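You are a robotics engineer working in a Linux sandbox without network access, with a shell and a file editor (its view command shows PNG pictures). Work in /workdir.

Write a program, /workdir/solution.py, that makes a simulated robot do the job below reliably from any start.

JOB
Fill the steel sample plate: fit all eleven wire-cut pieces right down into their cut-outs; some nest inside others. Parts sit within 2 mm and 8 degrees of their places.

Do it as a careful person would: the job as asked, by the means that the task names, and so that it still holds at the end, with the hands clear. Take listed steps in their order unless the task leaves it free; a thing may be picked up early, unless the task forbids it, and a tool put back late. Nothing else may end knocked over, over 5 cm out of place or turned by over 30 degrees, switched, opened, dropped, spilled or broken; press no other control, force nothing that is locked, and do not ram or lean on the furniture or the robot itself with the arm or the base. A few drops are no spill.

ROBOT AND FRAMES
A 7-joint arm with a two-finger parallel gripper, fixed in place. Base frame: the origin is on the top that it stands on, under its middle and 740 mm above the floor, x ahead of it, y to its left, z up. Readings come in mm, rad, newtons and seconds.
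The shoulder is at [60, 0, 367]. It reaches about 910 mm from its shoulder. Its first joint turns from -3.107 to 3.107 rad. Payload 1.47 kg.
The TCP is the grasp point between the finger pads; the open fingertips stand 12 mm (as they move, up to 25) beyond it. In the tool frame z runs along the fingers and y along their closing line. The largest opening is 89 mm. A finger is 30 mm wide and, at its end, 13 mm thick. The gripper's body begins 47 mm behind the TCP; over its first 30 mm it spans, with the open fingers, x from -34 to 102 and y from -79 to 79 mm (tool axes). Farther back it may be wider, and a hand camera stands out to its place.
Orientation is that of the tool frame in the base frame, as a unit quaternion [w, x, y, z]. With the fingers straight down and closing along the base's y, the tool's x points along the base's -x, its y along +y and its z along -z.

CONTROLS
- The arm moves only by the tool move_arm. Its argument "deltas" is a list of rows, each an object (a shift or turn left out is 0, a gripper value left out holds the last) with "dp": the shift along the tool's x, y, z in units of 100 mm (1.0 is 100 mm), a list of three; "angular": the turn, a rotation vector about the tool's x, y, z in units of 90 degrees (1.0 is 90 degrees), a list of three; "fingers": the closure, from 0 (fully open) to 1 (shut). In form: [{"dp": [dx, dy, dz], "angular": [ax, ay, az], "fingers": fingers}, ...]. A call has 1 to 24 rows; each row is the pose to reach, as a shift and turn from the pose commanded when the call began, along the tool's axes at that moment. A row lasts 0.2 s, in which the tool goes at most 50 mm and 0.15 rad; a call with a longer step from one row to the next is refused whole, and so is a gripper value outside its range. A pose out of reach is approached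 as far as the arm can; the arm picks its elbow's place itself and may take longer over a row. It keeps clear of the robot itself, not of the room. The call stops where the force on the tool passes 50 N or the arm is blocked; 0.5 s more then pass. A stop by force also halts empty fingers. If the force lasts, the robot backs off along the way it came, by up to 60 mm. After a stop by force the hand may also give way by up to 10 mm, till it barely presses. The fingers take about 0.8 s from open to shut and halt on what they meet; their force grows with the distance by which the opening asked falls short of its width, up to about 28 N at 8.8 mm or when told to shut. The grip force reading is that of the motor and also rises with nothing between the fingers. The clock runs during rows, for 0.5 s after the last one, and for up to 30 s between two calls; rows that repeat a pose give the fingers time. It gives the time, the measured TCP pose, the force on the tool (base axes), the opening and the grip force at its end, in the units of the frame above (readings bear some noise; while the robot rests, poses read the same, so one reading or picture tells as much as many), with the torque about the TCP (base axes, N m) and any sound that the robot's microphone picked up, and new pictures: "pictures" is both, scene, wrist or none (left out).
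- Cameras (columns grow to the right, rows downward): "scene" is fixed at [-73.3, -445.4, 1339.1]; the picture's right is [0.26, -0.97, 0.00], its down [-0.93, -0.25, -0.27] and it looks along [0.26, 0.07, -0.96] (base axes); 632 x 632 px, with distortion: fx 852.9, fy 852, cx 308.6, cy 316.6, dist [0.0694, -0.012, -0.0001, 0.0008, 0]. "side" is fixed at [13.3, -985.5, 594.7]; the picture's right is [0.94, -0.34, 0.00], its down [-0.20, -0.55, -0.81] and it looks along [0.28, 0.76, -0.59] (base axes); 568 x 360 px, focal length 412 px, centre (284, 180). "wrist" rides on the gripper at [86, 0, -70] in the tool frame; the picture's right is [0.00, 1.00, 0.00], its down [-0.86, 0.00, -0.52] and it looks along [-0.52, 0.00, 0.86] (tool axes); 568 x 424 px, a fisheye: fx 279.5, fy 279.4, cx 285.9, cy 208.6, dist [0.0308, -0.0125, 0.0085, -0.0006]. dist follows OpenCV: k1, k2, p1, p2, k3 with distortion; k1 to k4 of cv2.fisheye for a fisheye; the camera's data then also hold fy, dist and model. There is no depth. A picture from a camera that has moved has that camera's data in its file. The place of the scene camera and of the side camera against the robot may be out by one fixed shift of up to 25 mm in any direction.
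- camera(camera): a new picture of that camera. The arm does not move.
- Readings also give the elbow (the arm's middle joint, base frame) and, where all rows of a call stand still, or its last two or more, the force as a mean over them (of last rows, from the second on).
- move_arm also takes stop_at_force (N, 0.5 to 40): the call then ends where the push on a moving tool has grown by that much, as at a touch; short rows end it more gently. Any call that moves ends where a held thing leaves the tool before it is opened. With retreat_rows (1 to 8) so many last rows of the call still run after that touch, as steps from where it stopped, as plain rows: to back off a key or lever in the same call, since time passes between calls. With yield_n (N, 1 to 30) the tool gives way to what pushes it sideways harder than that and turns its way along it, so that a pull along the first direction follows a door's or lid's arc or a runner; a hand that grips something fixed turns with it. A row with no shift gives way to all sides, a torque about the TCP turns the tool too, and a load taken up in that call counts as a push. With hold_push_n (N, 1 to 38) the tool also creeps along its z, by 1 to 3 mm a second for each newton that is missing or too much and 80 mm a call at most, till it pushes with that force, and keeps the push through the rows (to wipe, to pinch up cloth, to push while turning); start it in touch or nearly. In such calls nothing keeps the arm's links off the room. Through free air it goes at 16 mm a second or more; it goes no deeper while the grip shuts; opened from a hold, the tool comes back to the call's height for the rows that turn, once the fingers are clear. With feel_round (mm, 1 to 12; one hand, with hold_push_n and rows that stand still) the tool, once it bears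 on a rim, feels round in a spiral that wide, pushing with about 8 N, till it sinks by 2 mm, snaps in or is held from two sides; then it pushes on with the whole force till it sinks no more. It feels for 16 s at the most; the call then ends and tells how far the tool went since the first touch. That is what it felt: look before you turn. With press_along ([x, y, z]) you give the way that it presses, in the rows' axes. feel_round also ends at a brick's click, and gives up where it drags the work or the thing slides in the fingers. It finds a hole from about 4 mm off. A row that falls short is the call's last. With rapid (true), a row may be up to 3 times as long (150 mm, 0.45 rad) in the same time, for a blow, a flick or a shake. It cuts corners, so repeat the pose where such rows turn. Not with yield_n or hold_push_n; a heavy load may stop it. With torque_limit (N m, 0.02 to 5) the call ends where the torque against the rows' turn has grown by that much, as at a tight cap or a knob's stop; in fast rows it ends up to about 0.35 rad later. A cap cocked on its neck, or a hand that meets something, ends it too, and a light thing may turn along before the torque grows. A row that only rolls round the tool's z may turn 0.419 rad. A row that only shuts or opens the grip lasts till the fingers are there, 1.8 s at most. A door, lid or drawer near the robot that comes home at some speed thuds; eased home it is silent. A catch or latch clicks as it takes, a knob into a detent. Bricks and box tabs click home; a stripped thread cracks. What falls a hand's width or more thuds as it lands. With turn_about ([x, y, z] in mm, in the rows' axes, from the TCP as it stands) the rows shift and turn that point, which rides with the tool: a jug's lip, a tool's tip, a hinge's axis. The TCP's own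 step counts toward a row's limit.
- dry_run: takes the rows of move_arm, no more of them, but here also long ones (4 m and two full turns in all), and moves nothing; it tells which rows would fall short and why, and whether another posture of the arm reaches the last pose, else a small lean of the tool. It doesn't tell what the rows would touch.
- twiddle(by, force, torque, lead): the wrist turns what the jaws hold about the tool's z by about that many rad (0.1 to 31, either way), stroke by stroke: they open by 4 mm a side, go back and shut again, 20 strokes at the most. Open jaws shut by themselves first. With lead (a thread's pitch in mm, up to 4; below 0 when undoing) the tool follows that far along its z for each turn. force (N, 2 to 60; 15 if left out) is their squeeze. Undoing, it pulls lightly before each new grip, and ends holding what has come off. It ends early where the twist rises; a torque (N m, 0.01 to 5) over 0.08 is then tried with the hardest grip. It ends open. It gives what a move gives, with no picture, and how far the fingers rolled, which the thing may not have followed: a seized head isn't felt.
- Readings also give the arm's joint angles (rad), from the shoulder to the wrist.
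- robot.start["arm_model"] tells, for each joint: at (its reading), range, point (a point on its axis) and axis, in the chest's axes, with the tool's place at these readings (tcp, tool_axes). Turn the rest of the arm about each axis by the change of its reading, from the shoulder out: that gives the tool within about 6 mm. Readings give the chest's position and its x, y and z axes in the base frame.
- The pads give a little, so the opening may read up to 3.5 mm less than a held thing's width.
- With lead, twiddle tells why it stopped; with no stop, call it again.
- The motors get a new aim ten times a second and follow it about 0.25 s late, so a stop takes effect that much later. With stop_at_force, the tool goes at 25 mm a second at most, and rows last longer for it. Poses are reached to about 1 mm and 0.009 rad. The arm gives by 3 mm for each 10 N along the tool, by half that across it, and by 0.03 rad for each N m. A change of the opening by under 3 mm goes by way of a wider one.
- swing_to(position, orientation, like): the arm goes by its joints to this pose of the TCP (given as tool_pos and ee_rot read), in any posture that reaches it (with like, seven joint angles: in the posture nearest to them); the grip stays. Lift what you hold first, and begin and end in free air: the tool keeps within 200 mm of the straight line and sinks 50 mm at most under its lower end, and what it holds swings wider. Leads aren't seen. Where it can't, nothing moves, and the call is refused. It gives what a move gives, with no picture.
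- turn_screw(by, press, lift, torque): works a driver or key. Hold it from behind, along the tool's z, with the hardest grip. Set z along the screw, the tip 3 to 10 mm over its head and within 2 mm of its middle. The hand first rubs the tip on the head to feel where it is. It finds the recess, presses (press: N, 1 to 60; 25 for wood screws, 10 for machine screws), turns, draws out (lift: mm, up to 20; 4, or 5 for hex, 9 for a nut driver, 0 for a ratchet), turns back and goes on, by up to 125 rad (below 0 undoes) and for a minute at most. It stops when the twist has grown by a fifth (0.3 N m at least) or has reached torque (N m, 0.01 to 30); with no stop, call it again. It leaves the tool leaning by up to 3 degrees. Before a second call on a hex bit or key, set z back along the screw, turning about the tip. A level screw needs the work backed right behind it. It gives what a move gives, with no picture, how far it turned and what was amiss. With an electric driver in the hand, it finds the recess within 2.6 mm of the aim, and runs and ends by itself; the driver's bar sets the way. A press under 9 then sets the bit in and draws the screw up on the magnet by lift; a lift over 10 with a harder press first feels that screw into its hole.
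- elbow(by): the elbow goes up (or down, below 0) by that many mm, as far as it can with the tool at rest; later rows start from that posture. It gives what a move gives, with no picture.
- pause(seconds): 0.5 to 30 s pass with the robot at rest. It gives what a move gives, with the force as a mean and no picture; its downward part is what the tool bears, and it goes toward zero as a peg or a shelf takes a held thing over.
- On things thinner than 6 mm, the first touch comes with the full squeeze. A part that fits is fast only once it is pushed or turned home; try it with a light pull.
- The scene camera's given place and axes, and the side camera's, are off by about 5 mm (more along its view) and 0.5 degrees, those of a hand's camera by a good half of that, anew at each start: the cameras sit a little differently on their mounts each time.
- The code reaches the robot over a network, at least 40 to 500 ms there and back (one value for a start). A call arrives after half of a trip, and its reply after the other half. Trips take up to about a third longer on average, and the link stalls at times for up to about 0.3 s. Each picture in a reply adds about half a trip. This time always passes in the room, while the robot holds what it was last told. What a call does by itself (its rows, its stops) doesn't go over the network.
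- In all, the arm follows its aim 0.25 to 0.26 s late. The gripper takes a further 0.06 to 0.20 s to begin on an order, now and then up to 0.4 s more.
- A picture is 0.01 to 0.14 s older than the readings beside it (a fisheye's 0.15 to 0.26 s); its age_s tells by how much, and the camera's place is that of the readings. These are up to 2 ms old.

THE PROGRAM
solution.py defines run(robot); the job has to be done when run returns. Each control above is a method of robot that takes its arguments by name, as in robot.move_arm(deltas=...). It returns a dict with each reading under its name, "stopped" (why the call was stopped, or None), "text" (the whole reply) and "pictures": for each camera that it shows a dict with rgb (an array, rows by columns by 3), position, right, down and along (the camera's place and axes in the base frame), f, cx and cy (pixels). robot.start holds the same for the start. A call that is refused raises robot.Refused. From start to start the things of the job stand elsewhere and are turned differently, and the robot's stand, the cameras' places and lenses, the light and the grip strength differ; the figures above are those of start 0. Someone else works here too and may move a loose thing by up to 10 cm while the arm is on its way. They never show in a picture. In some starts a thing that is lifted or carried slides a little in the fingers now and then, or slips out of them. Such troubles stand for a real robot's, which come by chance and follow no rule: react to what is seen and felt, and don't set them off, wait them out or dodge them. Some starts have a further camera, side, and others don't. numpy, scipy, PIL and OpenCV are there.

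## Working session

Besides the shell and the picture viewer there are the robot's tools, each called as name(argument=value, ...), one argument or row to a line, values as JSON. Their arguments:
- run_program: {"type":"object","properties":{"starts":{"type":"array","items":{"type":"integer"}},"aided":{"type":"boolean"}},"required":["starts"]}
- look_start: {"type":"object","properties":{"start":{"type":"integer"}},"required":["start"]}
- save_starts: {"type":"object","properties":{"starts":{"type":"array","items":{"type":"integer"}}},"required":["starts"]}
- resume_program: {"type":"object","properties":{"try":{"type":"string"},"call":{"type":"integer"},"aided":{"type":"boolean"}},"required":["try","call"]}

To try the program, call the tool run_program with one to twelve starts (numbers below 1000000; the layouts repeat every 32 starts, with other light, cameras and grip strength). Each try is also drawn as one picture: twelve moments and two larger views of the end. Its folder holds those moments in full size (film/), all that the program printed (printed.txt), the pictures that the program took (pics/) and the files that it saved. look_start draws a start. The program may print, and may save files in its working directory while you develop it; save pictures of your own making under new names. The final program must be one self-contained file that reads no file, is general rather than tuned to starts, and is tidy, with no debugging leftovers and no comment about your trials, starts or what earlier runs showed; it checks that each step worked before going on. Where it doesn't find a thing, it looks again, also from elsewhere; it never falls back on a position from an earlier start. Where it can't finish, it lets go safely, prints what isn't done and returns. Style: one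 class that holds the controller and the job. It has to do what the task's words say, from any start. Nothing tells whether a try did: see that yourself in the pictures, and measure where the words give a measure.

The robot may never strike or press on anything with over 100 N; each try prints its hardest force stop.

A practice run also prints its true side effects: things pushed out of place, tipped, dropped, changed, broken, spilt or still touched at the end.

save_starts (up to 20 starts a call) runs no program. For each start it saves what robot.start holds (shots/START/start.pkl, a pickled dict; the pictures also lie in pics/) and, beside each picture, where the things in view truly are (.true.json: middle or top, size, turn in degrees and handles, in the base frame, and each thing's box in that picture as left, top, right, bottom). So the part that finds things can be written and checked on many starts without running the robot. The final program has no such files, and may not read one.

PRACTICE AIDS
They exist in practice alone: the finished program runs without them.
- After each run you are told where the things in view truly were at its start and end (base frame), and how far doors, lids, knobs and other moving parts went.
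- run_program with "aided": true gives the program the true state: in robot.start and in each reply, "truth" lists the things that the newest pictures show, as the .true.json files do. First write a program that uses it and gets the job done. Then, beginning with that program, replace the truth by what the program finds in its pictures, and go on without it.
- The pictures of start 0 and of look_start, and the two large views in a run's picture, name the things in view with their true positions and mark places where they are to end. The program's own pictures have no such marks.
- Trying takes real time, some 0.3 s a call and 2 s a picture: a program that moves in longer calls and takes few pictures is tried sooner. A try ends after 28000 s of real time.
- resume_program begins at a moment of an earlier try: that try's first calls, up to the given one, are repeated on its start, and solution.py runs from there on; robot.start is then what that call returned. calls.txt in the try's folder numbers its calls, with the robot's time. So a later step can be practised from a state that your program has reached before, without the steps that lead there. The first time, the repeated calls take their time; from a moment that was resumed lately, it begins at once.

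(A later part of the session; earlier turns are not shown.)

run_program(
  starts=[0,11,70,74,77,79,80,84,86,88,95,71],
  aided=true,
)

```text
start 0: the program ran to its end; ended at 928 s after 554 calls; force stops 0; side effects: none; picture: runs/012_start0/film.png
truly, at the start (base frame, mm): gear middle [359.0, -37.0, 21.0], turned 16.0 degrees; lobed cam middle [154.0, -583.0, 21.0], turned -58.0 degrees; square block middle [284.0, -168.0, 21.0], turned -16.0 degrees; star middle [445.0, -129.0, 16.0], turned 26.0 degrees; tee piece middle [190.0, -280.0, 21.0], turned 40.0 degrees; fir tree root middle [252.0, -659.0, 11.0], turned 9.0 degrees; flatted disc middle [314.0, -518.0, 21.0], turned 99.0 degrees; octagon sleeve middle [178.0, -521.0, 26.0], turned -85.0 degrees; hexagon middle [213.0, -127.0, 26.0], turned 112.0 degrees; cross middle [373.0, -111.0, 26.0], turned 157.0 degrees; round pin middle [338.0, -182.0, 31.0], turned -50.0 degrees; sample plate middle [335.0, -330.0, 19.0], turned 90.0 degrees; sample kit board middle [280.0, -330.0, 5.0], turned 90.0 degrees
truly, at the end (base frame, mm): gear middle [310.0, -398.0, 29.0], turned -45.0 degrees; lobed cam middle [314.0, -327.0, 29.0], turned -30.0 degrees; square block middle [309.0, -263.0, 29.0], turned 0.0 degrees; star middle [371.0, -404.0, 29.0], turned 18.0 degrees; tee piece middle [371.0, -355.0, 29.0], turned 90.0 degrees; fir tree root middle [371.0, -305.0, 29.0], turned 90.0 degrees; flatted disc middle [370.0, -255.0, 29.0], turned 90.0 degrees; octagon sleeve middle [310.0, -398.0, 34.0], turned -45.0 degrees; hexagon middle [312.0, -330.0, 34.0], turned 90.0 degrees; cross middle [309.0, -263.0, 34.0], turned 180.0 degrees; round pin middle [310.0, -398.0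, 39.0], turned -128.0 degrees; sample plate middle [335.0, -330.0, 19.0], turned 90.0 degrees; sample kit board middle [280.0, -330.0, 5.0], turned 90.0 degrees
truly, parts that move: brown mailer left inner wall turns from 90 (shut) to 0 (open) degrees: 0 at the start, 0 to 0 on the way, 0 at the end
[212] fir tree root: it slipped out of the fingers
[302] flatted disc: it slipped out of the fingers
[406] cross: it doesn't show where it was
[487] round pin: it doesn't sit in the fingers as it was gripped

start 11: the program ran to its end; ended at 648 s after 456 calls; force stops 0; side effects: none; picture: runs/012_start11/film.png
truly, at the start (base frame, mm): gear middle [45.0, 402.0, 21.0], turned 85.0 degrees; lobed cam middle [654.0, 364.0, 15.0], turned -25.0 degrees; square block middle [558.0, 412.0, 21.0], turned -172.0 degrees; star middle [489.0, 377.0, 21.0], turned -6.0 degrees; tee piece middle [302.0, 236.0, 21.0], turned -95.0 degrees; fir tree root middle [477.0, 244.0, 21.0], turned 32.0 degrees; flatted disc middle [552.0, 144.0, 21.0], turned 73.0 degrees; octagon sleeve middle [137.0, 256.0, 26.0], turned 17.0 degrees; hexagon middle [186.0, 302.0, 26.0], turned 131.0 degrees; cross middle [34.0, 242.0, 26.0], turned 24.0 degrees; round pin middle [253.0, 447.0, 7.0], turned 57.0 degrees; sample kit board middle [330.0, 280.0, 5.0], turned -180.0 degrees
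truly, at the end (base frame, mm): gear middle [398.0, 309.0, 29.0], turned 45.0 degrees; lobed cam middle [333.0, 313.0, 29.0], turned -60.0 degrees; square block middle [262.0, 309.0, 29.0], turned 180.0 degrees; star middle [406.0, 372.0, 29.0], turned -36.0 degrees; tee piece middle [355.0, 370.0, 29.0], turned 180.0 degrees; fir tree root middle [305.0, 371.0, 29.0], turned 180.0 degrees; flatted disc middle [255.0, 370.0, 29.0], turned -180.0 degrees; octagon sleeve middle [398.0, 309.0, 34.0], turned 2.0 degrees; hexagon middle [330.0, 311.0, 34.0], turned 120.0 degrees; cross middle [262.0, 310.0, 34.0], turned 0.0 degrees; round pin middle [398.0, 309.0, 39.0], turned -43.0 degrees; sample plate middle [330.0, 335.0, 19.0], turned 180.0 degrees; sample kit board middle [330.0, 280.0, 5.0], turned 180.0 degrees
truly, parts that move: brown mailer left inner wall turns from 90 (shut) to 0 (open) degrees: 0 at the start, 0 to 0 on the way, 0 at the end
[78] gear: it slipped out of the fingers

start 70: the program ran to its end; ended at 695 s after 431 calls; force stops 0; side effects: none; picture: runs/012_start70/film.png
truly, at the start (base frame, mm): gear middle [223.0, 142.0, 21.0], turned -150.0 degrees; lobed cam middle [423.0, -267.0, 16.0], turned -152.0 degrees; square block middle [639.0, -174.0, 21.0], turned -36.0 degrees; star middle [282.0, 50.0, 21.0], turned -130.0 degrees; tee piece middle [356.0, -50.0, 21.0], turned -2.0 degrees; fir tree root middle [559.0, -230.0, 21.0], turned -42.0 degrees; flatted disc middle [661.0, -248.0, 11.0], turned 73.0 degrees; octagon sleeve middle [329.0, 84.0, 26.0], turned -67.0 degrees; hexagon middle [326.0, 312.0, 11.0], turned -128.0 degrees; cross middle [261.0, 195.0, 26.0], turned 82.0 degrees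; round pin middle [423.0, 204.0, 21.0], turned 149.0 degrees; sample kit board middle [431.0, -35.0, 5.0], turned 135.0 degrees; sample plate middle [470.0, 4.0, 19.0], turned 135.0 degrees
truly, at the end (base frame, mm): gear middle [500.0, -62.0, 29.0], turned 135.0 degrees; lobed cam middle [457.0, -14.0, 29.0], turned -105.0 degrees; square block middle [404.0, 34.0, 29.0], turned -45.0 degrees; star middle [549.0, -25.0, 29.0], turned -153.0 degrees; tee piece middle [513.0, 11.0, 29.0], turned 135.0 degrees; fir tree root middle [478.0, 47.0, 29.0], turned 135.0 degrees; flatted disc middle [442.0, 82.0, 29.0], turned 135.0 degrees; octagon sleeve middle [500.0, -62.0, 34.0], turned -90.0 degrees; hexagon middle [454.0, -13.0, 34.0], turned 15.0 degrees; cross middle [405.0, 34.0, 34.0], turned 45.0 degrees; round pin middle [500.0, -62.0, 39.0], turned 128.0 degrees; sample plate middle [471.0, 4.0, 19.0], turned 135.0 degrees; sample kit board middle [431.0, -35.0, 5.0], turned 135.0 degrees
truly, parts that move: brown mailer left inner wall turns from 90 (shut) to 0 (open) degrees: 0 at the start, 0 to 0 on the way, 0 at the end; brown mailer left wall top turns from 90 (shut) to 0 (open) degrees: 0 at the start, 0 to 0 on the way, 0 at the end
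[218] tee piece: the fingers didn't close to its width

start 74: the program ran to its end; ended at 817 s after 520 calls; force stops 0; side effects: none; picture: runs/012_start74/film.png
truly, at the start (base frame, mm): gear middle [231.0, 190.0, 17.0], turned 138.0 degrees; lobed cam middle [413.0, -307.0, 21.0], turned -97.0 degrees; square block middle [92.0, -336.0, 11.0], turned 128.0 degrees; star middle [323.0, 34.0, 21.0], turned -171.0 degrees; tee piece middle [225.0, -34.0, 21.0], turned -128.0 degrees; fir tree root middle [322.0, -461.0, 11.0], turned 10.0 degrees; flatted disc middle [266.0, -408.0, 21.0], turned -75.0 degrees; octagon sleeve middle [240.0, -268.0, 26.0], turned 101.0 degrees; hexagon middle [451.0, 70.0, 16.0], turned -93.0 degrees; cross middle [276.0, 12.0, 26.0], turned 88.0 degrees; round pin middle [459.0, 34.0, 21.0], turned -108.0 degrees; blue parts case middle [360.0, 360.0, 9.0], turned 172.0 degrees; sample plate middle [335.0, -130.0, 19.0], turned 90.0 degrees; sample kit board middle [280.0, -130.0, 5.0], turned 90.0 degrees; red parts case middle [220.0, 355.0, 9.0], turned -173.0 degrees
truly, at the end (base frame, mm): gear middle [309.0, -198.0, 29.0], turned 45.0 degrees; lobed cam middle [313.0, -127.0, 29.0], turned -30.0 degrees; square block middle [309.0, -62.0, 29.0], turned -180.0 degrees; star middle [371.0, -206.0, 29.0], turned 162.0 degrees; tee piece middle [371.0, -155.0, 29.0], turned 90.0 degrees; fir tree root middle [371.0, -105.0, 29.0], turned 90.0 degrees; flatted disc middle [370.0, -55.0, 29.0], turned 90.0 degrees; octagon sleeve middle [309.0, -197.0, 34.0], turned -180.0 degrees; hexagon middle [311.0, -130.0, 34.0], turned -150.0 degrees; cross middle [309.0, -62.0, 34.0], turned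 90.0 degrees; round pin middle [309.0, -197.0, 39.0], turned 140.0 degrees; sample plate middle [335.0, -130.0, 19.0], turned 90.0 degrees; sample kit board middle [280.0, -130.0, 5.0], turned 90.0 degrees
truly, parts that move: brown mailer left inner wall turns from 90 (shut) to 0 (open) degrees: 0 at the start, 0 to 0 on the way, 0 at the end; brown mailer left wall top turns from 90 (shut) to 0 (open) degrees: 0 at the start, 0 to 0 on the way, 0 at the end; brown mailer left back ear turns from 90 (shut) to 0 (open) degrees: 0 at the start, 0 to 0 on the way, 0 at the end
[345] octagon sleeve: it slipped out of the fingers

start 77: the program ran to its end; ended at 649 s after 427 calls; force stops 0; side effects: none; picture: runs/012_start77/film.png
truly, at the start (base frame, mm): gear middle [205.0, 71.0, 21.0], turned 146.0 degrees; lobed cam middle [491.0, -215.0, 21.0], turned 78.0 degrees; square block middle [319.0, -2.0, 21.0], turned -38.0 degrees; star middle [251.0, 246.0, 11.0], turned -159.0 degrees; tee piece middle [350.0, -57.0, 21.0], turned 157.0 degrees; fir tree root middle [617.0, -209.0, 21.0], turned -127.0 degrees; flatted disc middle [756.0, -113.0, 11.0], turned -43.0 degrees; octagon sleeve middle [493.0, -330.0, 16.0], turned -170.0 degrees; hexagon middle [437.0, 161.0, 26.0], turned 139.0 degrees; cross middle [598.0, -92.0, 26.0], turned -129.0 degrees; round pin middle [269.0, 86.0, 31.0], turned -62.0 degrees; blue parts case middle [141.0, 368.0, 9.0], turned -143.0 degrees; sample plate middle [470.0, 4.0, 19.0], turned 135.0 degrees; red parts case middle [46.0, 265.0, 9.0], turned -128.0 degrees
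truly, at the end (base frame, mm): gear middle [501.0, -63.0, 29.0], turned 90.0 degrees; lobed cam middle [451.0, -16.0, 29.0], turned 135.0 degrees; square block middle [404.0, 34.0, 29.0], turned -45.0 degrees; star middle [548.0, -24.0, 29.0], turned 135.0 degrees; tee piece middle [513.0, 11.0, 29.0], turned 135.0 degrees; fir tree root middle [478.0, 47.0, 29.0], turned 135.0 degrees; flatted disc middle [442.0, 81.0, 29.0], turned 135.0 degrees; octagon sleeve middle [501.0, -63.0, 34.0], turned -133.0 degrees; hexagon middle [454.0, -14.0, 34.0], turned 135.0 degrees; cross middle [405.0, 34.0, 34.0], turned -135.0 degrees; round pin middle [501.0, -63.0, 39.0], turned -89.0 degrees; sample plate middle [471.0, 4.0, 19.0], turned 135.0 degrees; sample kit board middle [431.0, -35.0, 5.0], turned 135.0 degrees
truly, parts that move: brown mailer left inner wall turns from 90 (shut) to 0 (open) degrees: 0 at the start, 0 to 0 on the way, 0 at the end; brown mailer left wall top turns from 90 (shut) to 0 (open) degrees: 0 at the start, 0 to 0 on the way, 0 at the end

start 79: the program ran to its end; ended at 772 s after 503 calls; force stops 0; side effects: none; picture: runs/012_start79/film.png
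truly, at the start (base frame, mm): gear middle [258.0, 541.0, 21.0], turned -4.0 degrees; lobed cam middle [192.0, -29.0, 21.0], turned -127.0 degrees; square block middle [407.0, 9.0, 21.0], turned -148.0 degrees; star middle [298.0, 113.0, 21.0], turned -34.0 degrees; tee piece middle [224.0, 409.0, 21.0], turned 25.0 degrees; fir tree root middle [210.0, 246.0, 21.0], turned -57.0 degrees; flatted disc middle [458.0, 82.0, 12.0], turned -92.0 degrees; octagon sleeve middle [324.0, 447.0, 26.0], turned 68.0 degrees; hexagon middle [332.0, 510.0, 26.0], turned 107.0 degrees; cross middle [388.0, 608.0, 13.0], turned -3.0 degrees; round pin middle [390.0, 447.0, 31.0], turned -47.0 degrees; sample plate middle [335.0, 270.0, 19.0], turned 90.0 degrees; sample kit board middle [280.0, 270.0, 5.0], turned 90.0 degrees
truly, at the end (base frame, mm): gear middle [309.0, 202.0, 29.0], turned -45.0 degrees; lobed cam middle [313.0, 273.0, 29.0], turned -30.0 degrees; square block middle [309.0, 338.0, 29.0], turned -90.0 degrees; star middle [372.0, 196.0, 29.0], turned -54.0 degrees; tee piece middle [371.0, 245.0, 29.0], turned 90.0 degrees; fir tree root middle [371.0, 295.0, 29.0], turned 90.0 degrees; flatted disc middle [370.0, 345.0, 29.0], turned 90.0 degrees; octagon sleeve middle [309.0, 202.0, 34.0], turned 47.0 degrees; hexagon middle [311.0, 270.0, 34.0], turned 90.0 degrees; cross middle [309.0, 338.0, 34.0], turned 0.0 degrees; round pin middle [309.0, 202.0, 39.0], turned 5.0 degrees; sample plate middle [335.0, 270.0, 19.0], turned 90.0 degrees; sample kit board middle [280.0, 270.0, 5.0], turned 90.0 degrees
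truly, parts that move: brown mailer left inner wall turns from 90 (shut) to 0 (open) degrees: 0 at the start, 0 to 0 on the way, 0 at the end; brown mailer left lid wing turns from 90 (shut) to 0 (open) degrees: 0 at the start, 0 to 0 on the way, 0 at the end; brown mailer left wall top turns from 90 (shut) to 0 (open) degrees: 0 at the start, 0 to 0 on the way, 0 at the end; brown mailer left outer wall turns from 90 (shut) to 0 (open) degrees: -0 at the start, -0 to -0 on the way, -0 at the end
[79] gear: it slipped out of the fingers
[205] tee piece: it doesn't show where it was
[429] cross: it slipped out of the fingers

start 80: the program ran to its end; ended at 699 s after 436 calls; force stops 0; side effects: none; picture: runs/012_start80/film.png
truly, at the start (base frame, mm): gear middle [94.0, 247.0, 21.0], turned -78.0 degrees; lobed cam middle [656.0, 280.0, 15.0], turned -56.0 degrees; square block middle [517.0, 134.0, 21.0], turned -80.0 degrees; star middle [128.0, 335.0, 21.0], turned 172.0 degrees; tee piece middle [302.0, 231.0, 21.0], turned 161.0 degrees; fir tree root middle [573.0, 241.0, 21.0], turned 64.0 degrees; flatted disc middle [654.0, 149.0, 11.0], turned 57.0 degrees; octagon sleeve middle [186.0, 423.0, 26.0], turned -121.0 degrees; hexagon middle [254.0, 239.0, 26.0], turned 11.0 degrees; cross middle [163.0, 239.0, 26.0], turned -148.0 degrees; round pin middle [5.0, 373.0, 21.0], turned -49.0 degrees; sample kit board middle [330.0, 280.0, 5.0], turned 180.0 degrees; sample plate middle [330.0, 335.0, 19.0], turned 180.0 degrees
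truly, at the end (base frame, mm): gear middle [398.0, 309.0, 29.0], turned -135.0 degrees; lobed cam middle [333.0, 313.0, 29.0], turned -60.0 degrees; square block middle [262.0, 309.0, 29.0], turned 0.0 degrees; star middle [404.0, 371.0, 29.0], turned 108.0 degrees; tee piece middle [355.0, 370.0, 29.0], turned -180.0 degrees; fir tree root middle [305.0, 371.0, 29.0], turned -180.0 degrees; flatted disc middle [255.0, 370.0, 29.0], turned -180.0 degrees; octagon sleeve middle [398.0, 309.0, 34.0], turned -136.0 degrees; hexagon middle [330.0, 311.0, 34.0], turned 0.0 degrees; cross middle [263.0, 310.0, 34.0], turned -180.0 degrees; round pin middle [398.0, 309.0, 39.0], turned -141.0 degrees; sample plate middle [330.0, 335.0, 19.0], turned -180.0 degrees; sample kit board middle [330.0, 280.0, 5.0], turned -180.0 degrees
truly, parts that move: brown mailer left inner wall turns from 90 (shut) to 0 (open) degrees: 0 at the start, 0 to 0 on the way, 0 at the end; brown mailer left wall top turns from 90 (shut) to 0 (open) degrees: 0 at the start, 0 to 0 on the way, 0 at the end
[161] square block: it slipped out of the fingers

start 84: the program ran to its end; ended at 954 s after 524 calls; force stops 0; side effects: none; picture: runs/012_start84/film.png
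truly, at the start (base frame, mm): gear middle [103.0, 443.0, 18.0], turned 98.0 degrees; lobed cam middle [515.0, 366.0, 21.0], turned -161.0 degrees; square block middle [670.0, 341.0, 11.0], turned 163.0 degrees; star middle [437.0, 454.0, 11.0], turned 107.0 degrees; tee piece middle [280.0, 190.0, 21.0], turned 130.0 degrees; fir tree root middle [656.0, 122.0, 11.0], turned 56.0 degrees; flatted disc middle [561.0, 111.0, 11.0], turned -156.0 degrees; octagon sleeve middle [658.0, 254.0, 16.0], turned -137.0 degrees; hexagon middle [7.0, 402.0, 11.0], turned 88.0 degrees; cross middle [358.0, 447.0, 20.0], turned 158.0 degrees; round pin middle [358.0, 215.0, 31.0], turned -98.0 degrees; sample kit board middle [330.0, 280.0, 5.0], turned -180.0 degrees; sample plate middle [330.0, 335.0, 19.0], turned -180.0 degrees
truly, at the end (base frame, mm): gear middle [398.0, 309.0, 29.0], turned 45.0 degrees; lobed cam middle [330.0, 308.0, 29.0], turned 180.0 degrees; square block middle [262.0, 309.0, 29.0], turned 180.0 degrees; star middle [404.0, 371.0, 29.0], turned 108.0 degrees; tee piece middle [355.0, 371.0, 29.0], turned -180.0 degrees; fir tree root middle [305.0, 371.0, 29.0], turned 180.0 degrees; flatted disc middle [255.0, 370.0, 29.0], turned -180.0 degrees; octagon sleeve middle [398.0, 310.0, 34.0], turned -137.0 degrees; hexagon middle [330.0, 311.0, 34.0], turned 120.0 degrees; cross middle [262.0, 309.0, 34.0], turned 180.0 degrees; round pin middle [398.0, 309.0, 39.0], turned -96.0 degrees; sample plate middle [330.0, 335.0, 19.0], turned -180.0 degrees; sample kit board middle [330.0, 280.0, 5.0], turned -180.0 degrees
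truly, parts that move: brown mailer left inner wall turns from 90 (shut) to 0 (open) degrees: 0 at the start, 0 to 0 on the way, 0 at the end; brown mailer left wall top turns from 90 (shut) to 0 (open) degrees: 0 at the start, 0 to 0 on the way, 0 at the end; brown mailer left front ear turns from 90 (shut) to 0 (open) degrees: -0 at the start, -0 to -0 on the way, -0 at the end
[179] tee piece: it slipped out of the fingers

start 86: the program ran to its end; ended at 745 s after 449 calls; force stops 0; side effects: none; picture: runs/012_start86/film.png
truly, at the start (base frame, mm): gear middle [145.0, 288.0, 21.0], turned 120.0 degrees; lobed cam middle [398.0, -240.0, 17.0], turned -21.0 degrees; square block middle [532.0, -190.0, 11.0], turned -13.0 degrees; star middle [214.0, 190.0, 21.0], turned 86.0 degrees; tee piece middle [250.0, 81.0, 21.0], turned 42.0 degrees; fir tree root middle [599.0, -110.0, 11.0], turned 28.0 degrees; flatted disc middle [532.0, 20.0, 21.0], turned -106.0 degrees; octagon sleeve middle [326.0, -6.0, 26.0], turned -93.0 degrees; hexagon middle [357.0, 280.0, 11.0], turned 112.0 degrees; cross middle [59.0, 276.0, 14.0], turned 49.0 degrees; round pin middle [277.0, 218.0, 31.0], turned -75.0 degrees; sample plate middle [364.0, 110.0, 19.0], turned 135.0 degrees; sample kit board middle [325.0, 71.0, 5.0], turned 135.0 degrees
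truly, at the end (base frame, mm): gear middle [394.0, 43.0, 29.0], turned 45.0 degrees; lobed cam middle [347.0, 96.0, 29.0], turned 15.0 degrees; square block middle [298.0, 140.0, 29.0], turned 45.0 degrees; star middle [442.0, 83.0, 29.0], turned 63.0 degrees; tee piece middle [407.0, 118.0, 29.0], turned 135.0 degrees; fir tree root middle [372.0, 153.0, 29.0], turned 135.0 degrees; flatted disc middle [336.0, 188.0, 29.0], turned 135.0 degrees; octagon sleeve middle [394.0, 43.0, 34.0], turned -87.0 degrees; hexagon middle [348.0, 93.0, 34.0], turned 136.0 degrees; cross middle [298.0, 140.0, 34.0], turned -45.0 degrees; round pin middle [394.0, 43.0, 39.0], turned -83.0 degrees; sample plate middle [364.0, 110.0, 19.0], turned 135.0 degrees; sample kit board middle [325.0, 71.0, 5.0], turned 135.0 degrees
truly, parts that move: brown mailer left inner wall turns from 90 (shut) to 0 (open) degrees: 0 at the start, 0 to 0 on the way, 0 at the end; brown mailer left wall top turns from 90 (shut) to 0 (open) degrees: 0 at the start, 0 to 0 on the way, 0 at the end; brown mailer left back ear turns from 90 (shut) to 0 (open) degrees: 0 at the start, 0 to 0 on the way, 0 at the end
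[104] lobed cam: it doesn't show where it was

start 88: the program ran to its end; ended at 584 s after 376 calls; force stops 0; side effects: none; picture: runs/012_start88/film.png
truly, at the start (base frame, mm): gear middle [313.0, 84.0, 21.0], turned 38.0 degrees; lobed cam middle [553.0, -130.0, 21.0], turned -34.0 degrees; square block middle [729.0, -157.0, 21.0], turned -111.0 degrees; star middle [487.0, 150.0, 11.0], turned -142.0 degrees; tee piece middle [343.0, -54.0, 21.0], turned -45.0 degrees; fir tree root middle [469.0, -216.0, 21.0], turned 2.0 degrees; flatted disc middle [445.0, -294.0, 11.0], turned -50.0 degrees; octagon sleeve middle [407.0, -69.0, 26.0], turned -172.0 degrees; hexagon middle [300.0, -11.0, 26.0], turned -126.0 degrees; cross middle [578.0, 62.0, 16.0], turned -38.0 degrees; round pin middle [186.0, 190.0, 21.0], turned -4.0 degrees; blue parts case middle [141.0, 368.0, 9.0], turned -143.0 degrees
truly, at the end (base frame, mm): gear middle [500.0, -62.0, 29.0], turned 0.0 degrees; lobed cam middle [453.0, -10.0, 29.0], turned 15.0 degrees; square block middle [404.0, 33.0, 29.0], turned -45.0 degrees; star middle [550.0, -24.0, 29.0], turned -153.0 degrees; tee piece middle [513.0, 12.0, 29.0], turned 135.0 degrees; fir tree root middle [478.0, 47.0, 29.0], turned 135.0 degrees; flatted disc middle [442.0, 82.0, 29.0], turned 135.0 degrees; octagon sleeve middle [500.0, -62.0, 34.0], turned 177.0 degrees; hexagon middle [454.0, -14.0, 34.0], turned -105.0 degrees; cross middle [405.0, 33.0, 34.0], turned -45.0 degrees; round pin middle [500.0, -63.0, 39.0], turned -51.0 degrees; sample plate middle [471.0, 4.0, 19.0], turned 135.0 degrees; sample kit board middle [432.0, -35.0, 5.0], turned 135.0 degrees
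truly, parts that move: brown mailer left inner wall turns from 90 (shut) to 0 (open) degrees: 0 at the start, 0 to 0 on the way, 0 at the end; brown mailer left wall top turns from 90 (shut) to 0 (open) degrees: 0 at the start, 0 to 0 on the way, 0 at the end

start 95: the program ran to its end; ended at 747 s after 482 calls; force stops 0; side effects: none; picture: runs/012_start95/film.png
truly, at the start (base frame, mm): gear middle [261.0, -44.0, 21.0], turned 77.0 degrees; lobed cam middle [292.0, -642.0, 17.0], turned 127.0 degrees; square block middle [281.0, -505.0, 21.0], turned -67.0 degrees; star middle [441.0, -291.0, 17.0], turned -78.0 degrees; tee piece middle [236.0, -238.0, 21.0], turned 172.0 degrees; fir tree root middle [91.0, -548.0, 11.0], turned -87.0 degrees; flatted disc middle [450.0, -375.0, 11.0], turned 86.0 degrees; octagon sleeve middle [386.0, -103.0, 26.0], turned 165.0 degrees; hexagon middle [457.0, -224.0, 11.0], turned -117.0 degrees; cross middle [334.0, -4.0, 16.0], turned 160.0 degrees; round pin middle [243.0, -182.0, 31.0], turned 58.0 degrees; sample plate middle [335.0, -330.0, 19.0], turned 90.0 degrees; sample kit board middle [280.0, -330.0, 5.0], turned 90.0 degrees
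truly, at the end (base frame, mm): gear middle [309.0, -398.0, 29.0], turned 0.0 degrees; lobed cam middle [307.0, -330.0, 29.0], turned 90.0 degrees; square block middle [309.0, -262.0, 29.0], turned -1.0 degrees; star middle [372.0, -406.0, 29.0], turned -126.0 degrees; tee piece middle [370.0, -355.0, 29.0], turned 90.0 degrees; fir tree root middle [371.0, -305.0, 29.0], turned 90.0 degrees; flatted disc middle [370.0, -255.0, 29.0], turned 90.0 degrees; octagon sleeve middle [309.0, -398.0, 34.0], turned 135.0 degrees; hexagon middle [311.0, -330.0, 34.0], turned -30.0 degrees; cross middle [309.0, -262.0, 34.0], turned 89.0 degrees; round pin middle [309.0, -398.0, 39.0], turned 39.0 degrees; sample plate middle [335.0, -330.0, 19.0], turned 90.0 degrees; sample kit board middle [280.0, -330.0, 5.0], turned 90.0 degrees
truly, parts that move: brown mailer left inner wall turns from 90 (shut) to 0 (open) degrees: 0 at the start, 0 to 0 on the way, 0 at the end; brown mailer left wall top turns from 90 (shut) to 0 (open) degrees: 0 at the start, 0 to 0 on the way, 0 at the end

start 71: the program ran to its end; ended at 620 s after 438 calls; force stops 0; side effects: none; picture: runs/012_start71/film.png
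truly, at the start (base frame, mm): gear middle [237.0, 599.0, 11.0], turned -62.0 degrees; lobed cam middle [403.0, 121.0, 21.0], turned -98.0 degrees; square block middle [409.0, 25.0, 21.0], turned 2.0 degrees; star middle [439.0, 472.0, 18.0], turned 114.0 degrees; tee piece middle [228.0, 423.0, 21.0], turned 7.0 degrees; fir tree root middle [279.0, -61.0, 11.0], turned 9.0 degrees; flatted disc middle [235.0, 182.0, 21.0], turned -155.0 degrees; octagon sleeve middle [164.0, 1.0, 26.0], turned -178.0 degrees; hexagon middle [315.0, 463.0, 26.0], turned 169.0 degrees; cross middle [323.0, 419.0, 26.0], turned 170.0 degrees; round pin middle [438.0, 333.0, 21.0], turned 120.0 degrees; sample plate middle [335.0, 270.0, 19.0], turned 90.0 degrees; sample kit board middle [280.0, 270.0, 5.0], turned 90.0 degrees
truly, at the end (base frame, mm): gear middle [309.0, 202.0, 29.0], turned -90.0 degrees; lobed cam middle [313.0, 273.0, 29.0], turned -30.0 degrees; square block middle [309.0, 338.0, 29.0], turned 90.0 degrees; star middle [370.0, 195.0, 29.0], turned 90.0 degrees; tee piece middle [370.0, 245.0, 29.0], turned 90.0 degrees; fir tree root middle [371.0, 295.0, 29.0], turned 90.0 degrees; flatted disc middle [370.0, 345.0, 29.0], turned 90.0 degrees; octagon sleeve middle [309.0, 202.0, 34.0], turned -137.0 degrees; hexagon middle [311.0, 270.0, 34.0], turned 150.0 degrees; cross middle [310.0, 338.0, 34.0], turned -180.0 degrees; round pin middle [309.0, 202.0, 39.0], turned 82.0 degrees; sample plate middle [335.0, 270.0, 19.0], turned 90.0 degrees; sample kit board middle [280.0, 270.0, 5.0], turned 90.0 degrees
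truly, parts that move: brown mailer left inner wall turns from 90 (shut) to 0 (open) degrees: 0 at the start, 0 to 0 on the way, 0 at the end
[93] lobed cam: it doesn't show where it was
[299] hexagon: it slipped out of the fingers
```

```bash
cd /workdir && ls && ls runs | tail -20 && wc -l src/*.py && cat dev/build.sh
```

```text
__pycache__
dev
pics
runs
shots
solution.py
src
start0
tab.py
010_start0
010_start1
010_start11
010_start4
011_start1
011_start20
011_start28
011_start7
012_start0
012_start11
012_start70
012_start71
012_start74
012_start77
012_start79
012_start80
012_start84
012_start86
012_start88
012_start95
  292 src/10_geom.py
  104 src/20_fit.py
  178 src/30_find.py
  179 src/40_plan.py
  666 src/50_ctrl.py
 1419 total
#!/bin/bash
# usage: build.sh [extra.py]  -> solution.py
cd /workdir; cat src/*.py $1 > solution.py; python3 -m py_compile solution.py && wc -l solution.py
```

```bash
cd /workdir && cat src/50_ctrl.py | head -420
```

```text
# ---------------------------------------------------------------- the job


class PlateFiller:
    """Controller and job.  A step that doesn't work out raises RuntimeError with what was seen or felt."""

    def __init__(self, robot):
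        self.robot = robot
        self.troubles = (RuntimeError, robot.Refused)
        self.reading = robot.start
        self.arm = {key: np.array(value, float) for key, value in robot.start["arm_model"].items()}
        self.mount = np.eye(4)          # error of the hand camera's mount
        self.bias = np.zeros(3)         # tool place by the pictures less that by the readings
        self.aim = self.tool()          # the pose last commanded
        self.plate = self.board = None
        self.poses = {}                 # of the pieces, as last seen or held
        self.astray = set(KIT)          # pieces that have to be sought
        self.seated = set()
        self.failed = []                # tool poses of grasps that came to nothing
        self.held = None                # the hold in force: name, width, grasp (tool in the piece's frame), origin

    # ------------------------------------------------------------ arm

    def tool(self):
        w, x, y, z = self.reading["ee_rot"]
        return make_pose(self.reading["tool_pos"] + self.bias, Rotation.from_quat([x, y, z, w]).as_matrix())

    def joints(self):
        return np.array(self.reading["joint angles"], float)

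    def forward(self, joints):
        """Tool pose, and a point on each joint's axis with its direction."""
        turns = Rotation.from_rotvec(unit(self.arm["axis"]) * (joints - self.arm["at"])[:, None]).as_matrix()
        turn, shift = np.eye(3), SHOULDER * UP
        points, axes = [], []
        for joint, point, axis in zip(turns, self.arm["point"], self.arm["axis"]):
            points.append(turn @ point + shift)
            axes.append(turn @ axis)
            shift = shift + turn @ (point - joint @ point)
            turn = turn @ joint
        pose = make_pose(turn @ self.arm["tcp"] + shift, turn @ self.arm["tool_axes"].T)
        return pose, np.array(points), np.array(axes)

    def solve(self, pose, near=None):
        """Joint angles for a tool pose with the elbow up, clear of their limits, or None."""
        if near is None:
            bearing = np.arctan2(*(pose[:2, 3] - 100 * pose[:2, 2] - SHOULDER[:2])[::-1])
            near = np.array([bearing, 0.4, 0, 2.3, 0, 0.5, wrap(bearing - yaw_of(pose))])
        low, high = self.arm["range"].T + np.array([[0.25] * 3 + [0.05] + [0.25] * 3]) * [[1], [-1]]
        joints = np.array(near, float)
        for k in range(40):
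            joints = np.clip(joints, low, high)
            now, points, axes = self.forward(joints)
            error = np.r_[pose[:3, 3] - now[:3, 3], 300 * turn_of(pose @ inverse(now))]
            if k > 8 and np.linalg.norm(error) < 0.5:
                return joints if abs(joints[2]) < 0.8 and joints[1] > -0.7 else None
            jacobian = np.r_[np.cross(axes, now[:3, 3] - points).T, 300 * axes.T]
            rest = np.array([0, 0, 30, 0, 6, 0, 0]) * (1 if k < 8 else 0.05)
            step = np.linalg.solve(jacobian.T @ jacobian + np.diag(rest ** 2 + 4),
                                   jacobian.T @ error - rest ** 2 * joints)
            joints = joints + step * min(1, 0.4 / np.abs(step).max())
        return None

    def take(self, reading):
        """Take in a reply, and make sure that a held piece is still between the fingers."""
        self.reading = reading
        if not self.held:
            return
        self.poses[self.held.name] = self.tool() @ inverse(self.held.grasp)
        if reading["width"] < self.held.width - 6:
            self.reading = self.robot.pause(seconds=1.0)
            self.aim, self.held.width = self.tool(), self.reading["width"]
            if self.held.width > 3:
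                raise RuntimeError("it twisted between the fingers")
            self.held = None
            raise RuntimeError("it slipped out of the fingers")

    def send(self, poses, opening=None, **options):
        """One call of move_arm through poses; returns whether it ran to its end."""
        rows = []
        for pose in poses:
            step = inverse(self.aim) @ pose
            rows.append({"dp": (step[:3, 3] / 100).tolist(), "angular": (turn_of(step) / (np.pi / 2)).tolist()})
            if opening is not None:
                rows[-1]["fingers"] = float(np.clip(1 - opening / FULL_OPENING, 0, 1))
        self.take(self.robot.move_arm(deltas=rows, **options))
        miss = inverse(poses[-1]) @ self.tool()
        arrived = (not self.reading["stopped"] and np.linalg.norm(miss[:3, 3]) < 6
                   and np.linalg.norm(turn_of(miss)) < 0.04)
        self.aim = poses[-1] if arrived else self.tool()
        return arrived

    def follow(self, poses, opening=None, **options):
        return all(self.send(poses[k:k + 24], opening, **options) for k in range(0, len(poses), 24))

    def move(self, pose, step=35.0, opening=None, **options):
        """Straight move in rows of step mm."""
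        shift, turn = pose[:3, 3] - self.aim[:3, 3], turn_of(inverse(self.aim) @ pose)
        count = int(max(np.linalg.norm(shift) / step, np.linalg.norm(turn) / 0.13)) + 1
        return self.follow([shifted(self.aim, shift * k / count) @ make_pose(turn=turn * k / count)
                            for k in range(1, count + 1)], opening, **options)

    def set_opening(self, opening):
        self.send([self.aim], opening)

    def swing(self, pose, joints):
        x, y, z, w = Rotation.from_matrix(pose[:3, :3]).as_quat().tolist()
        self.take(self.robot.swing_to(position=(pose[:3, 3] - self.bias).tolist(),
                                      orientation=[w, x, y, z], like=joints.tolist()))
        self.aim = self.tool() if self.reading["stopped"] else pose
        return not self.reading["stopped"]

    def load(self):
        """Points of the hand and of what it holds, in the tool frame."""
        cloud = hand_cloud(round(self.reading["width"]))
        if not self.held:
            return cloud
        return np.r_[cloud, apply(inverse(self.held.grasp), prism_of(self.held.name).corners)]

    def back_off(self):
        """Bring the hand and its load up above the pieces."""
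        above = backed_off(self.aim, self.load())
        if lowest(self.aim, self.load()) < CLEAR_Z - 2 and not any(self.move(above, step=15) for _ in range(3)):
            raise RuntimeError(f"the hand didn't come up ({self.reading['stopped']})")

    def press(self, **options):
        """Push the held piece down, and then ease off until the arm is no longer sprung."""
        self.send([self.aim] * 8, hold_push_n=10, **options)
        for _ in range(3):
            self.aim, force = self.tool(), np.array(self.reading["wrist_force"])
            if max(np.hypot(*force[:2]), force[2]) < 2.5:
                break
            self.send([shifted(self.aim, ARM_GIVE * force)])
        self.aim = self.tool()

    def travel(self, pose):
        """Go from one pose above the pieces to another; a held piece stays low if it can."""
        joints = self.solve(pose)
        if joints is None:
            raise RuntimeError("no posture reaches the pose")
        load = self.load()

        def path():
            return [shifted(row, UP * max(0, CLEAR_Z - lowest(row, load)))
                    for row in route(self.aim, pose, 25 if self.held else 40)]

        near = self.held or np.abs(joints - self.joints()).max() < 0.6
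        if near and stand_gap(path(), load) > min(15, stand_gap([self.aim, pose], load) - 1) and self.follow(path()):
            return
        self.move(raised(self.aim))
        joints = self.solve(raised(pose), joints)
        if joints is None or not self.swing(raised(pose), joints) or not self.follow(path()):
            raise RuntimeError(f"the arm fell short ({self.reading['stopped']})")

    # ------------------------------------------------------------ looking

    def look(self):
        """A picture from the hand camera at rest; its place also corrects the aim and the readings."""
        self.take(self.robot.pause(seconds=0.5))
        picture = self.robot.camera(camera="wrist")["pictures"]["wrist"]
        view = make_view(picture, self.mount, self.reading["width"])
        self.bias = self.bias + 0.5 * (view.hand[:3, 3] - self.tool()[:3, 3])
        miss = inverse(self.aim) @ view.hand
        self.aim = self.aim @ make_pose(0.5 * miss[:3, 3], 0.5 * turn_of(miss))
        return view

    def look_at(self, target, distance, turn=0.0, slant=0.0):
        """A view of a point from about that distance, slant from the vertical and turn from outboard."""
        for change in np.radians((0, 10, -10, 20, -20, 30, 40, 50)):
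            for extra in (0, 30, 60, 100):
                pose = viewing_pose(target, distance + extra, bearing_of(target) + turn, slant + change)
                if (lowest(pose, self.load()) > CLEAR_Z and stand_gap([pose], self.load()) > 25
                        and self.solve(pose) is not None and self.solve(raised(pose)) is not None):
                    self.travel(pose)
                    return [self.look()]
        return []

    def look_round(self, target, distance):
        return sum((self.look_at(target, distance, *way) for way in ((-0.7, 0.6), (0, 0.05), (0.7, 0.6))), [])

    def look_round_plate(self, plate):
        ways = ((-1.6, 0.3, 35), (-0.5, 0.6, -35), (0.7, 0.3, -35), (2.0, 0.45, 35))
        return sum((self.look_at(apply(plate, (x, 0, 6)), 150, turn, slant) for turn, slant, x in ways), [])

    def sight_plate(self):
        """Rough pose of the plate from the fixed camera, with the arm moved aside where it hides it."""
        best, score = find_plate(make_view(self.robot.camera(camera="scene")["pictures"]["scene"]))
        bearing = bearing_of(self.aim[:3, 3])
        for aside in sorted((-0.9, 0.0, 0.9), key=lambda b: abs(abs(b - bearing) - 1.0)):
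            if score > 0.6:
                break
            self.travel(hand_down(SHOULDER + (330 * np.cos(aside), 330 * np.sin(aside), -100), aside))
            seen = find_plate(make_view(self.robot.camera(camera="scene")["pictures"]["scene"]))
            best, score = max((best, score), seen, find_plate(self.look()), key=lambda found: found[1])
        return best

    def calibrate(self):
        """Find the plate, and fit its pose and the hand camera's mount together from views all round it."""
        for distance in (230, 300, 380):
            rough = self.sight_plate()
            views = self.look_at(rough[:3, 3], distance)
            plate, score = find_plate(views[0]) if views else (None, 0)
            views += self.look_round_plate(plate if score > 0.4 else rough)
            fit = fit_pose(PLATE, plate if score > 0.4 else rough, views, (12, 8, 5, 3, 2, 2), FLAT, mount=self.mount)
            if fit.quality > 0.45:
                self.mount = fit.mount
                return self.note_plate(fit.pose)
        raise RuntimeError("the plate wasn't found")

    def note_plate(self, plate):
        for name in self.seated:
            self.poses[name] = plate @ inverse(self.plate) @ self.poses[name]
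        self.plate = plate

    def refit_plate(self, views):
        """Follow the plate, which lies loose; returns whether it showed near its last place."""
        fit = fit_pose(PLATE, self.plate, views, (6, 4, 3, 2), FLAT, self.others(None, self.plate[:3, 3], 150)[1:])
        if fit.quality > 0.42:
            self.note_plate(fit.pose)
        return fit.quality > 0.42

    def survey(self, margin):
        """Views of the board and of the table round it, and a grid over that ground."""
        views = self.look_at(self.plate[:3, 3], 220)
        if not self.refit_plate(views):
            self.calibrate()
        if self.board is None:
            self.board = self.plate @ make_pose((*BOARD_ON_PLATE, BOARD_Z / 2 - self.plate[2, 3]))
        for y, xs in ((-1, SURVEY_X), (1, SURVEY_X[::-1])):
            for x in xs:
                views += self.look_at(apply(self.board, (x * (0.8 + margin / 400), y * (35 + margin), 17)), 220)
        self.board = fit_pose(BOARD, self.board, views, (8, 4, 2), FLAT).pose
        return views, apply(self.board, with_z(ground_grid(-BOARD_HALF - margin, BOARD_HALF + margin, 3), 0))[..., :2]

    # ------------------------------------------------------------ finding pieces

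    def others(self, name, point, reach=90.0):
        """Prisms and poses of the plate and the other known pieces near a point."""
        solids = [(PLATE, self.plate)] + [(prism_of(other), pose) for other, pose in self.poses.items()
                                          if other != name and other not in self.astray]
        return [(prism, pose) for prism, pose in solids if np.linalg.norm(pose[:3, 3] - point) < reach + prism.radius]

    def plate_gap(self, points):
        """Level distance of points from the plate."""
        return box_distance(points, self.plate, (*PLATE_HALF, 1000))

    def has_room(self, name, pose):
        """Whether a piece could be at a pose, with nothing else there."""
        core = apply(pose, 0.75 * prism_of(name).first)
        filled = (core[:, 2] < TABLE_Z) | (box_distance(core, self.board, (*BOARD_HALF, BOARD_Z / 2)) < 0)
        for prism, other in self.others(name, pose[:3, 3], 40):
            filled |= inside(prism, apply(inverse(other), core))
        return filled.mean() < 0.05

    def identify(self, name, views, spots, upright):
        """The best fit of a piece at one of the spots, or None."""
        best = None
        for spot in spots:
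            near, others = best_views(views, spot, 4), self.others(name, spot)
            floors = (TABLE_Z, BOARD_Z) if self.plate_gap(spot) > 10 else (BOARD_Z, *FLOOR_Z + np.r_[0, 10, 22, 32])
            for guess in guess_poses(name, spot, near[:3], floors, upright, 2 if upright else 6) if near else ():
                fit = fit_pose(prism_of(name), guess, near, (5, 3, 2), FLAT if upright else FREE, others)
                if (fit.quality > (0.6 if upright else 0.5) and fit.support > (best.support if best else 12)
                        and self.has_room(name, fit.pose)):
                    best = fit
            if best and best.quality > 0.7:
                break
        return best

    def spots_of(self, name, views, grid):
        """Places where a piece's material shows, outside the things that are known."""
        hidden = [apply(pose, prism.corners) for prism, pose in self.others(name, self.plate[:3, 3], np.inf)[1:]]
        hidden.append(apply(STAND[0], box_points(-STAND[1], STAND[1], 60)))
        if KIT[name][3] in ("steel", "black"):
            hidden.append(apply(self.plate, np.r_[PLATE.corners, PLATE.corners - 8 * UP] * (1.02, 1.03, 1)))
        return find_spots(name, views, grid, np.where(self.plate_gap(with_z(grid, 0)) < 0, PLATE_Z, BOARD_Z), hidden)

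    def unexplained(self, spots):
        """The first few spots at which no known loose piece is."""
        taken = [self.poses[name][:2, 3] for name in set(KIT) - self.astray - self.seated]
        return [spot for spot in spots if all(np.linalg.norm(spot[:2] - at) > 12 for at in taken)][:6]

    def recognise(self, names, views, grid):
        """Find pieces in views of a stretch of ground: first those that stand upright, then the rest."""
        self.astray |= set(names)
        spots = {name: self.spots_of(name, views, grid) for name in names}
        for upright in (True, False):
            waiting = [name for name in names if name in self.astray]
            while waiting:
                fits = {name: self.identify(name, views, self.unexplained(spots[name]), upright) for name in waiting}
                waiting = sorted((name for name in waiting if fits[name]), key=lambda name: -fits[name].quality)
                # Where two are fitted to the same thing, the worse fit is sought again.
                for name in waiting:
                    if self.has_room(name, fits[name].pose):
                        self.note(name, fits[name].pose)
                waiting = [name for name in waiting if name in self.astray]

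    def note(self, name, pose):
        """Record a pose, with the piece's top taken as the end that points up, or the way it toppled."""
        last = self.poses.get(name)
        if tilt_of(pose) < 1.0:
            top = UP
        elif last is None:
            local = apply(inverse(self.board), pose[:3, 3])[:2]
            top = self.board[:3, :2] @ (local - np.clip(local, 20 - BOARD_HALF, BOARD_HALF - 20))
        else:
            top = last[:3, 2] if tilt_of(last) > 0.7 else (pose[:3, 3] - last[:3, 3]) * (1, 1, 0)
        self.poses[name] = pose if pose[:3, 2] @ top >= 0 else pose @ make_pose(turn=(0, np.pi, 0))
        self.astray.discard(name)

    def look_for(self, name, point, reach):
        """Look for a piece from three sides of a point; on the plate it is tried place by place."""
        point = with_z(point[:2], PLATE_Z)
        views = self.look_round(point, 180)
        if self.plate_gap(point) < 0 and self.refit_plate(views) and self.check_seat(name, views):
            return
        self.recognise([name], views, ground_grid(point[:2] - reach, point[:2] + reach, 3))
        spots = with_z(point[:2] + ground_grid((-54, -54), (54, 54), 18).reshape(-1, 2), PLATE_Z + 10)
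        spots = sorted(spots[self.plate_gap(spots) < 25], key=lambda spot: np.linalg.norm(spot - point))
        for upright in (True, False):
            fit = name in self.astray and self.identify(name, views, spots, upright)
            if fit:
                self.note(name, fit.pose)

    def seek(self, name):
        """Look for a piece round its last place, then everywhere, and closely wherever something shows."""
        if name in self.poses:
            self.look_for(name, self.poses[name][:3, 3], 140)
        for margin in (80, 200):
            if name in self.astray:
                views, grid = self.survey(margin)
                self.recognise([other for other in KIT if other in self.astray], views, grid)
                on_plate = [apply(self.plate, (x, 0, 0)) for x in (-60, 60) if margin == 80]
                for spot in self.unexplained(self.spots_of(name, views, grid))[:3] + on_plate:
                    if name in self.astray and self.plate_gap(spot) < 400:
                        self.look_for(name, spot, 50)

    def take_stock(self):
        """Find the plate and all loose pieces afresh."""
        self.recognise([name for name in KIT if name not in self.seated], *self.survey(80))

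    def inspect(self, name):
        """Take a piece's pose afresh from close views all round it."""
        pose = self.poses[name]
        views = self.look_round(pose[:3, 3], 140)
        fit = self.identify(name, views, [pose[:3, 3]], False)
        if not fit:
            raise RuntimeError("it doesn't show where it was")
        self.note(name, fit.pose)

    def check_seat(self, name, views):
        """Record whether a piece shows right down in its cut-out."""
        seat = self.seat(name)
        fit = fit_pose(prism_of(name), seat, views, (4, 3, 2), (300, 300, 0, 1e4, 1e4, 1e4),
                       self.others(name, seat[:3, 3]))
        if self.is_due(name) and fit.quality > 0.48 and fit.support > 3 and abs(fit.pose[2, 3] - seat[2, 3]) < 1.4:
            self.poses[name] = seat
            self.seated.add(name)
            self.astray.discard(name)
        else:
            self.seated.discard(name)
            self.astray.add(name)
        return name in self.seated

    # ------------------------------------------------------------ planning

    def seat(self, name):
        """The pose where a piece belongs."""
        height, (host, at) = KIT[name][1], KIT[name][4:]
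        while host != "plate":
            host, at = KIT[host][4:]
        return self.plate @ make_pose((*at, FLOOR_Z + height / 2 - self.plate[2, 3]))

    def is_due(self, name):
        return KIT[name][4] in self.seated | {"plate"}

    def obstacles(self, name):
        return np.concatenate([apply(pose, np.r_[prism.first, prism.second])
                               for prism, pose in self.others(name, self.plate[:3, 3], np.inf)])

    def room(self, tool, width, play, points):
        """Least distance from anything, up to 10 mm, of a hand that comes down to a pose and grips or lets go."""
        # The fingertips may all but touch the ground, so that is taken to be a little lower than it is.
        boxes = ((make_pose((0, 0, TABLE_Z - 50)), (2000, 2000, 49.2)), (STAND[0], STAND[1] + 6),
                 (self.board, (*BOARD_HALF + 1, BOARD_Z / 2 - 0.8)),
                 (shifted(self.plate, -5 * UP), (*PLATE_HALF + 1, POCKET_DEPTH - 0.8)))
        above = backed_off(tool, hand_cloud(round(width)))
        between = shifted(tool, (above[:3, 3] - tool[:3, 3]) / 2)
        gap = 10.0
        for pose, opening in ((tool, width + play), (tool, width), (between, width + play), (above, width + play)):
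            cloud = apply(pose, hand_cloud(round(opening)))
            gap = min(gap, hand_gap(pose, opening, points), *(box_distance(cloud, *box).min() for box in boxes))
            if gap < 0:
                break
        return gap

    def reaches(self, tool, width):
        """Whether the arm can come down to a pose in one posture."""
        joints = self.solve(tool)
        above = backed_off(tool, hand_cloud(round(width)))
        return joints is not None and all(self.solve(pose, joints) is not None for pose in (above, raised(above)))

    def free_spots(self, name, points):
        """A few clear places on the board: some near, and some far enough out for a hand that is pitched."""
        spots = apply(self.board, with_z(ground_grid(40 - BOARD_HALF, BOARD_HALF - 40, 20), 5)).reshape(-1, 3)
        gaps = np.minimum(np.linalg.norm(spots[:, None, :2] - points[::5, :2], axis=2).min(1), self.plate_gap(spots))
        chosen = []
        for reach, count in ((340, 3), (490, 6)):
            merit = (np.minimum(gaps, 70) - 0.3 * np.maximum(np.abs(reach_of(spots) - reach), 50)
                     - 0.02 * np.linalg.norm(spots - self.poses[name][:3, 3], axis=1))
            for k in np.argsort(-merit):
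                if (len(chosen) < count and gaps[k] > prism_of(name).radius + 12
                        and all(np.linalg.norm(spots[k] - spot) > 40 for spot in chosen)):
                    chosen.append(spots[k])
        return chosen

    def grips(self, name, piece, step, points):
        """For each attitude in which the arm can come to a piece, its best grasp with room: score, index, play."""
        grasps, attitudes = grasps_of(name), {}
        tools = piece @ grasps.poses
```

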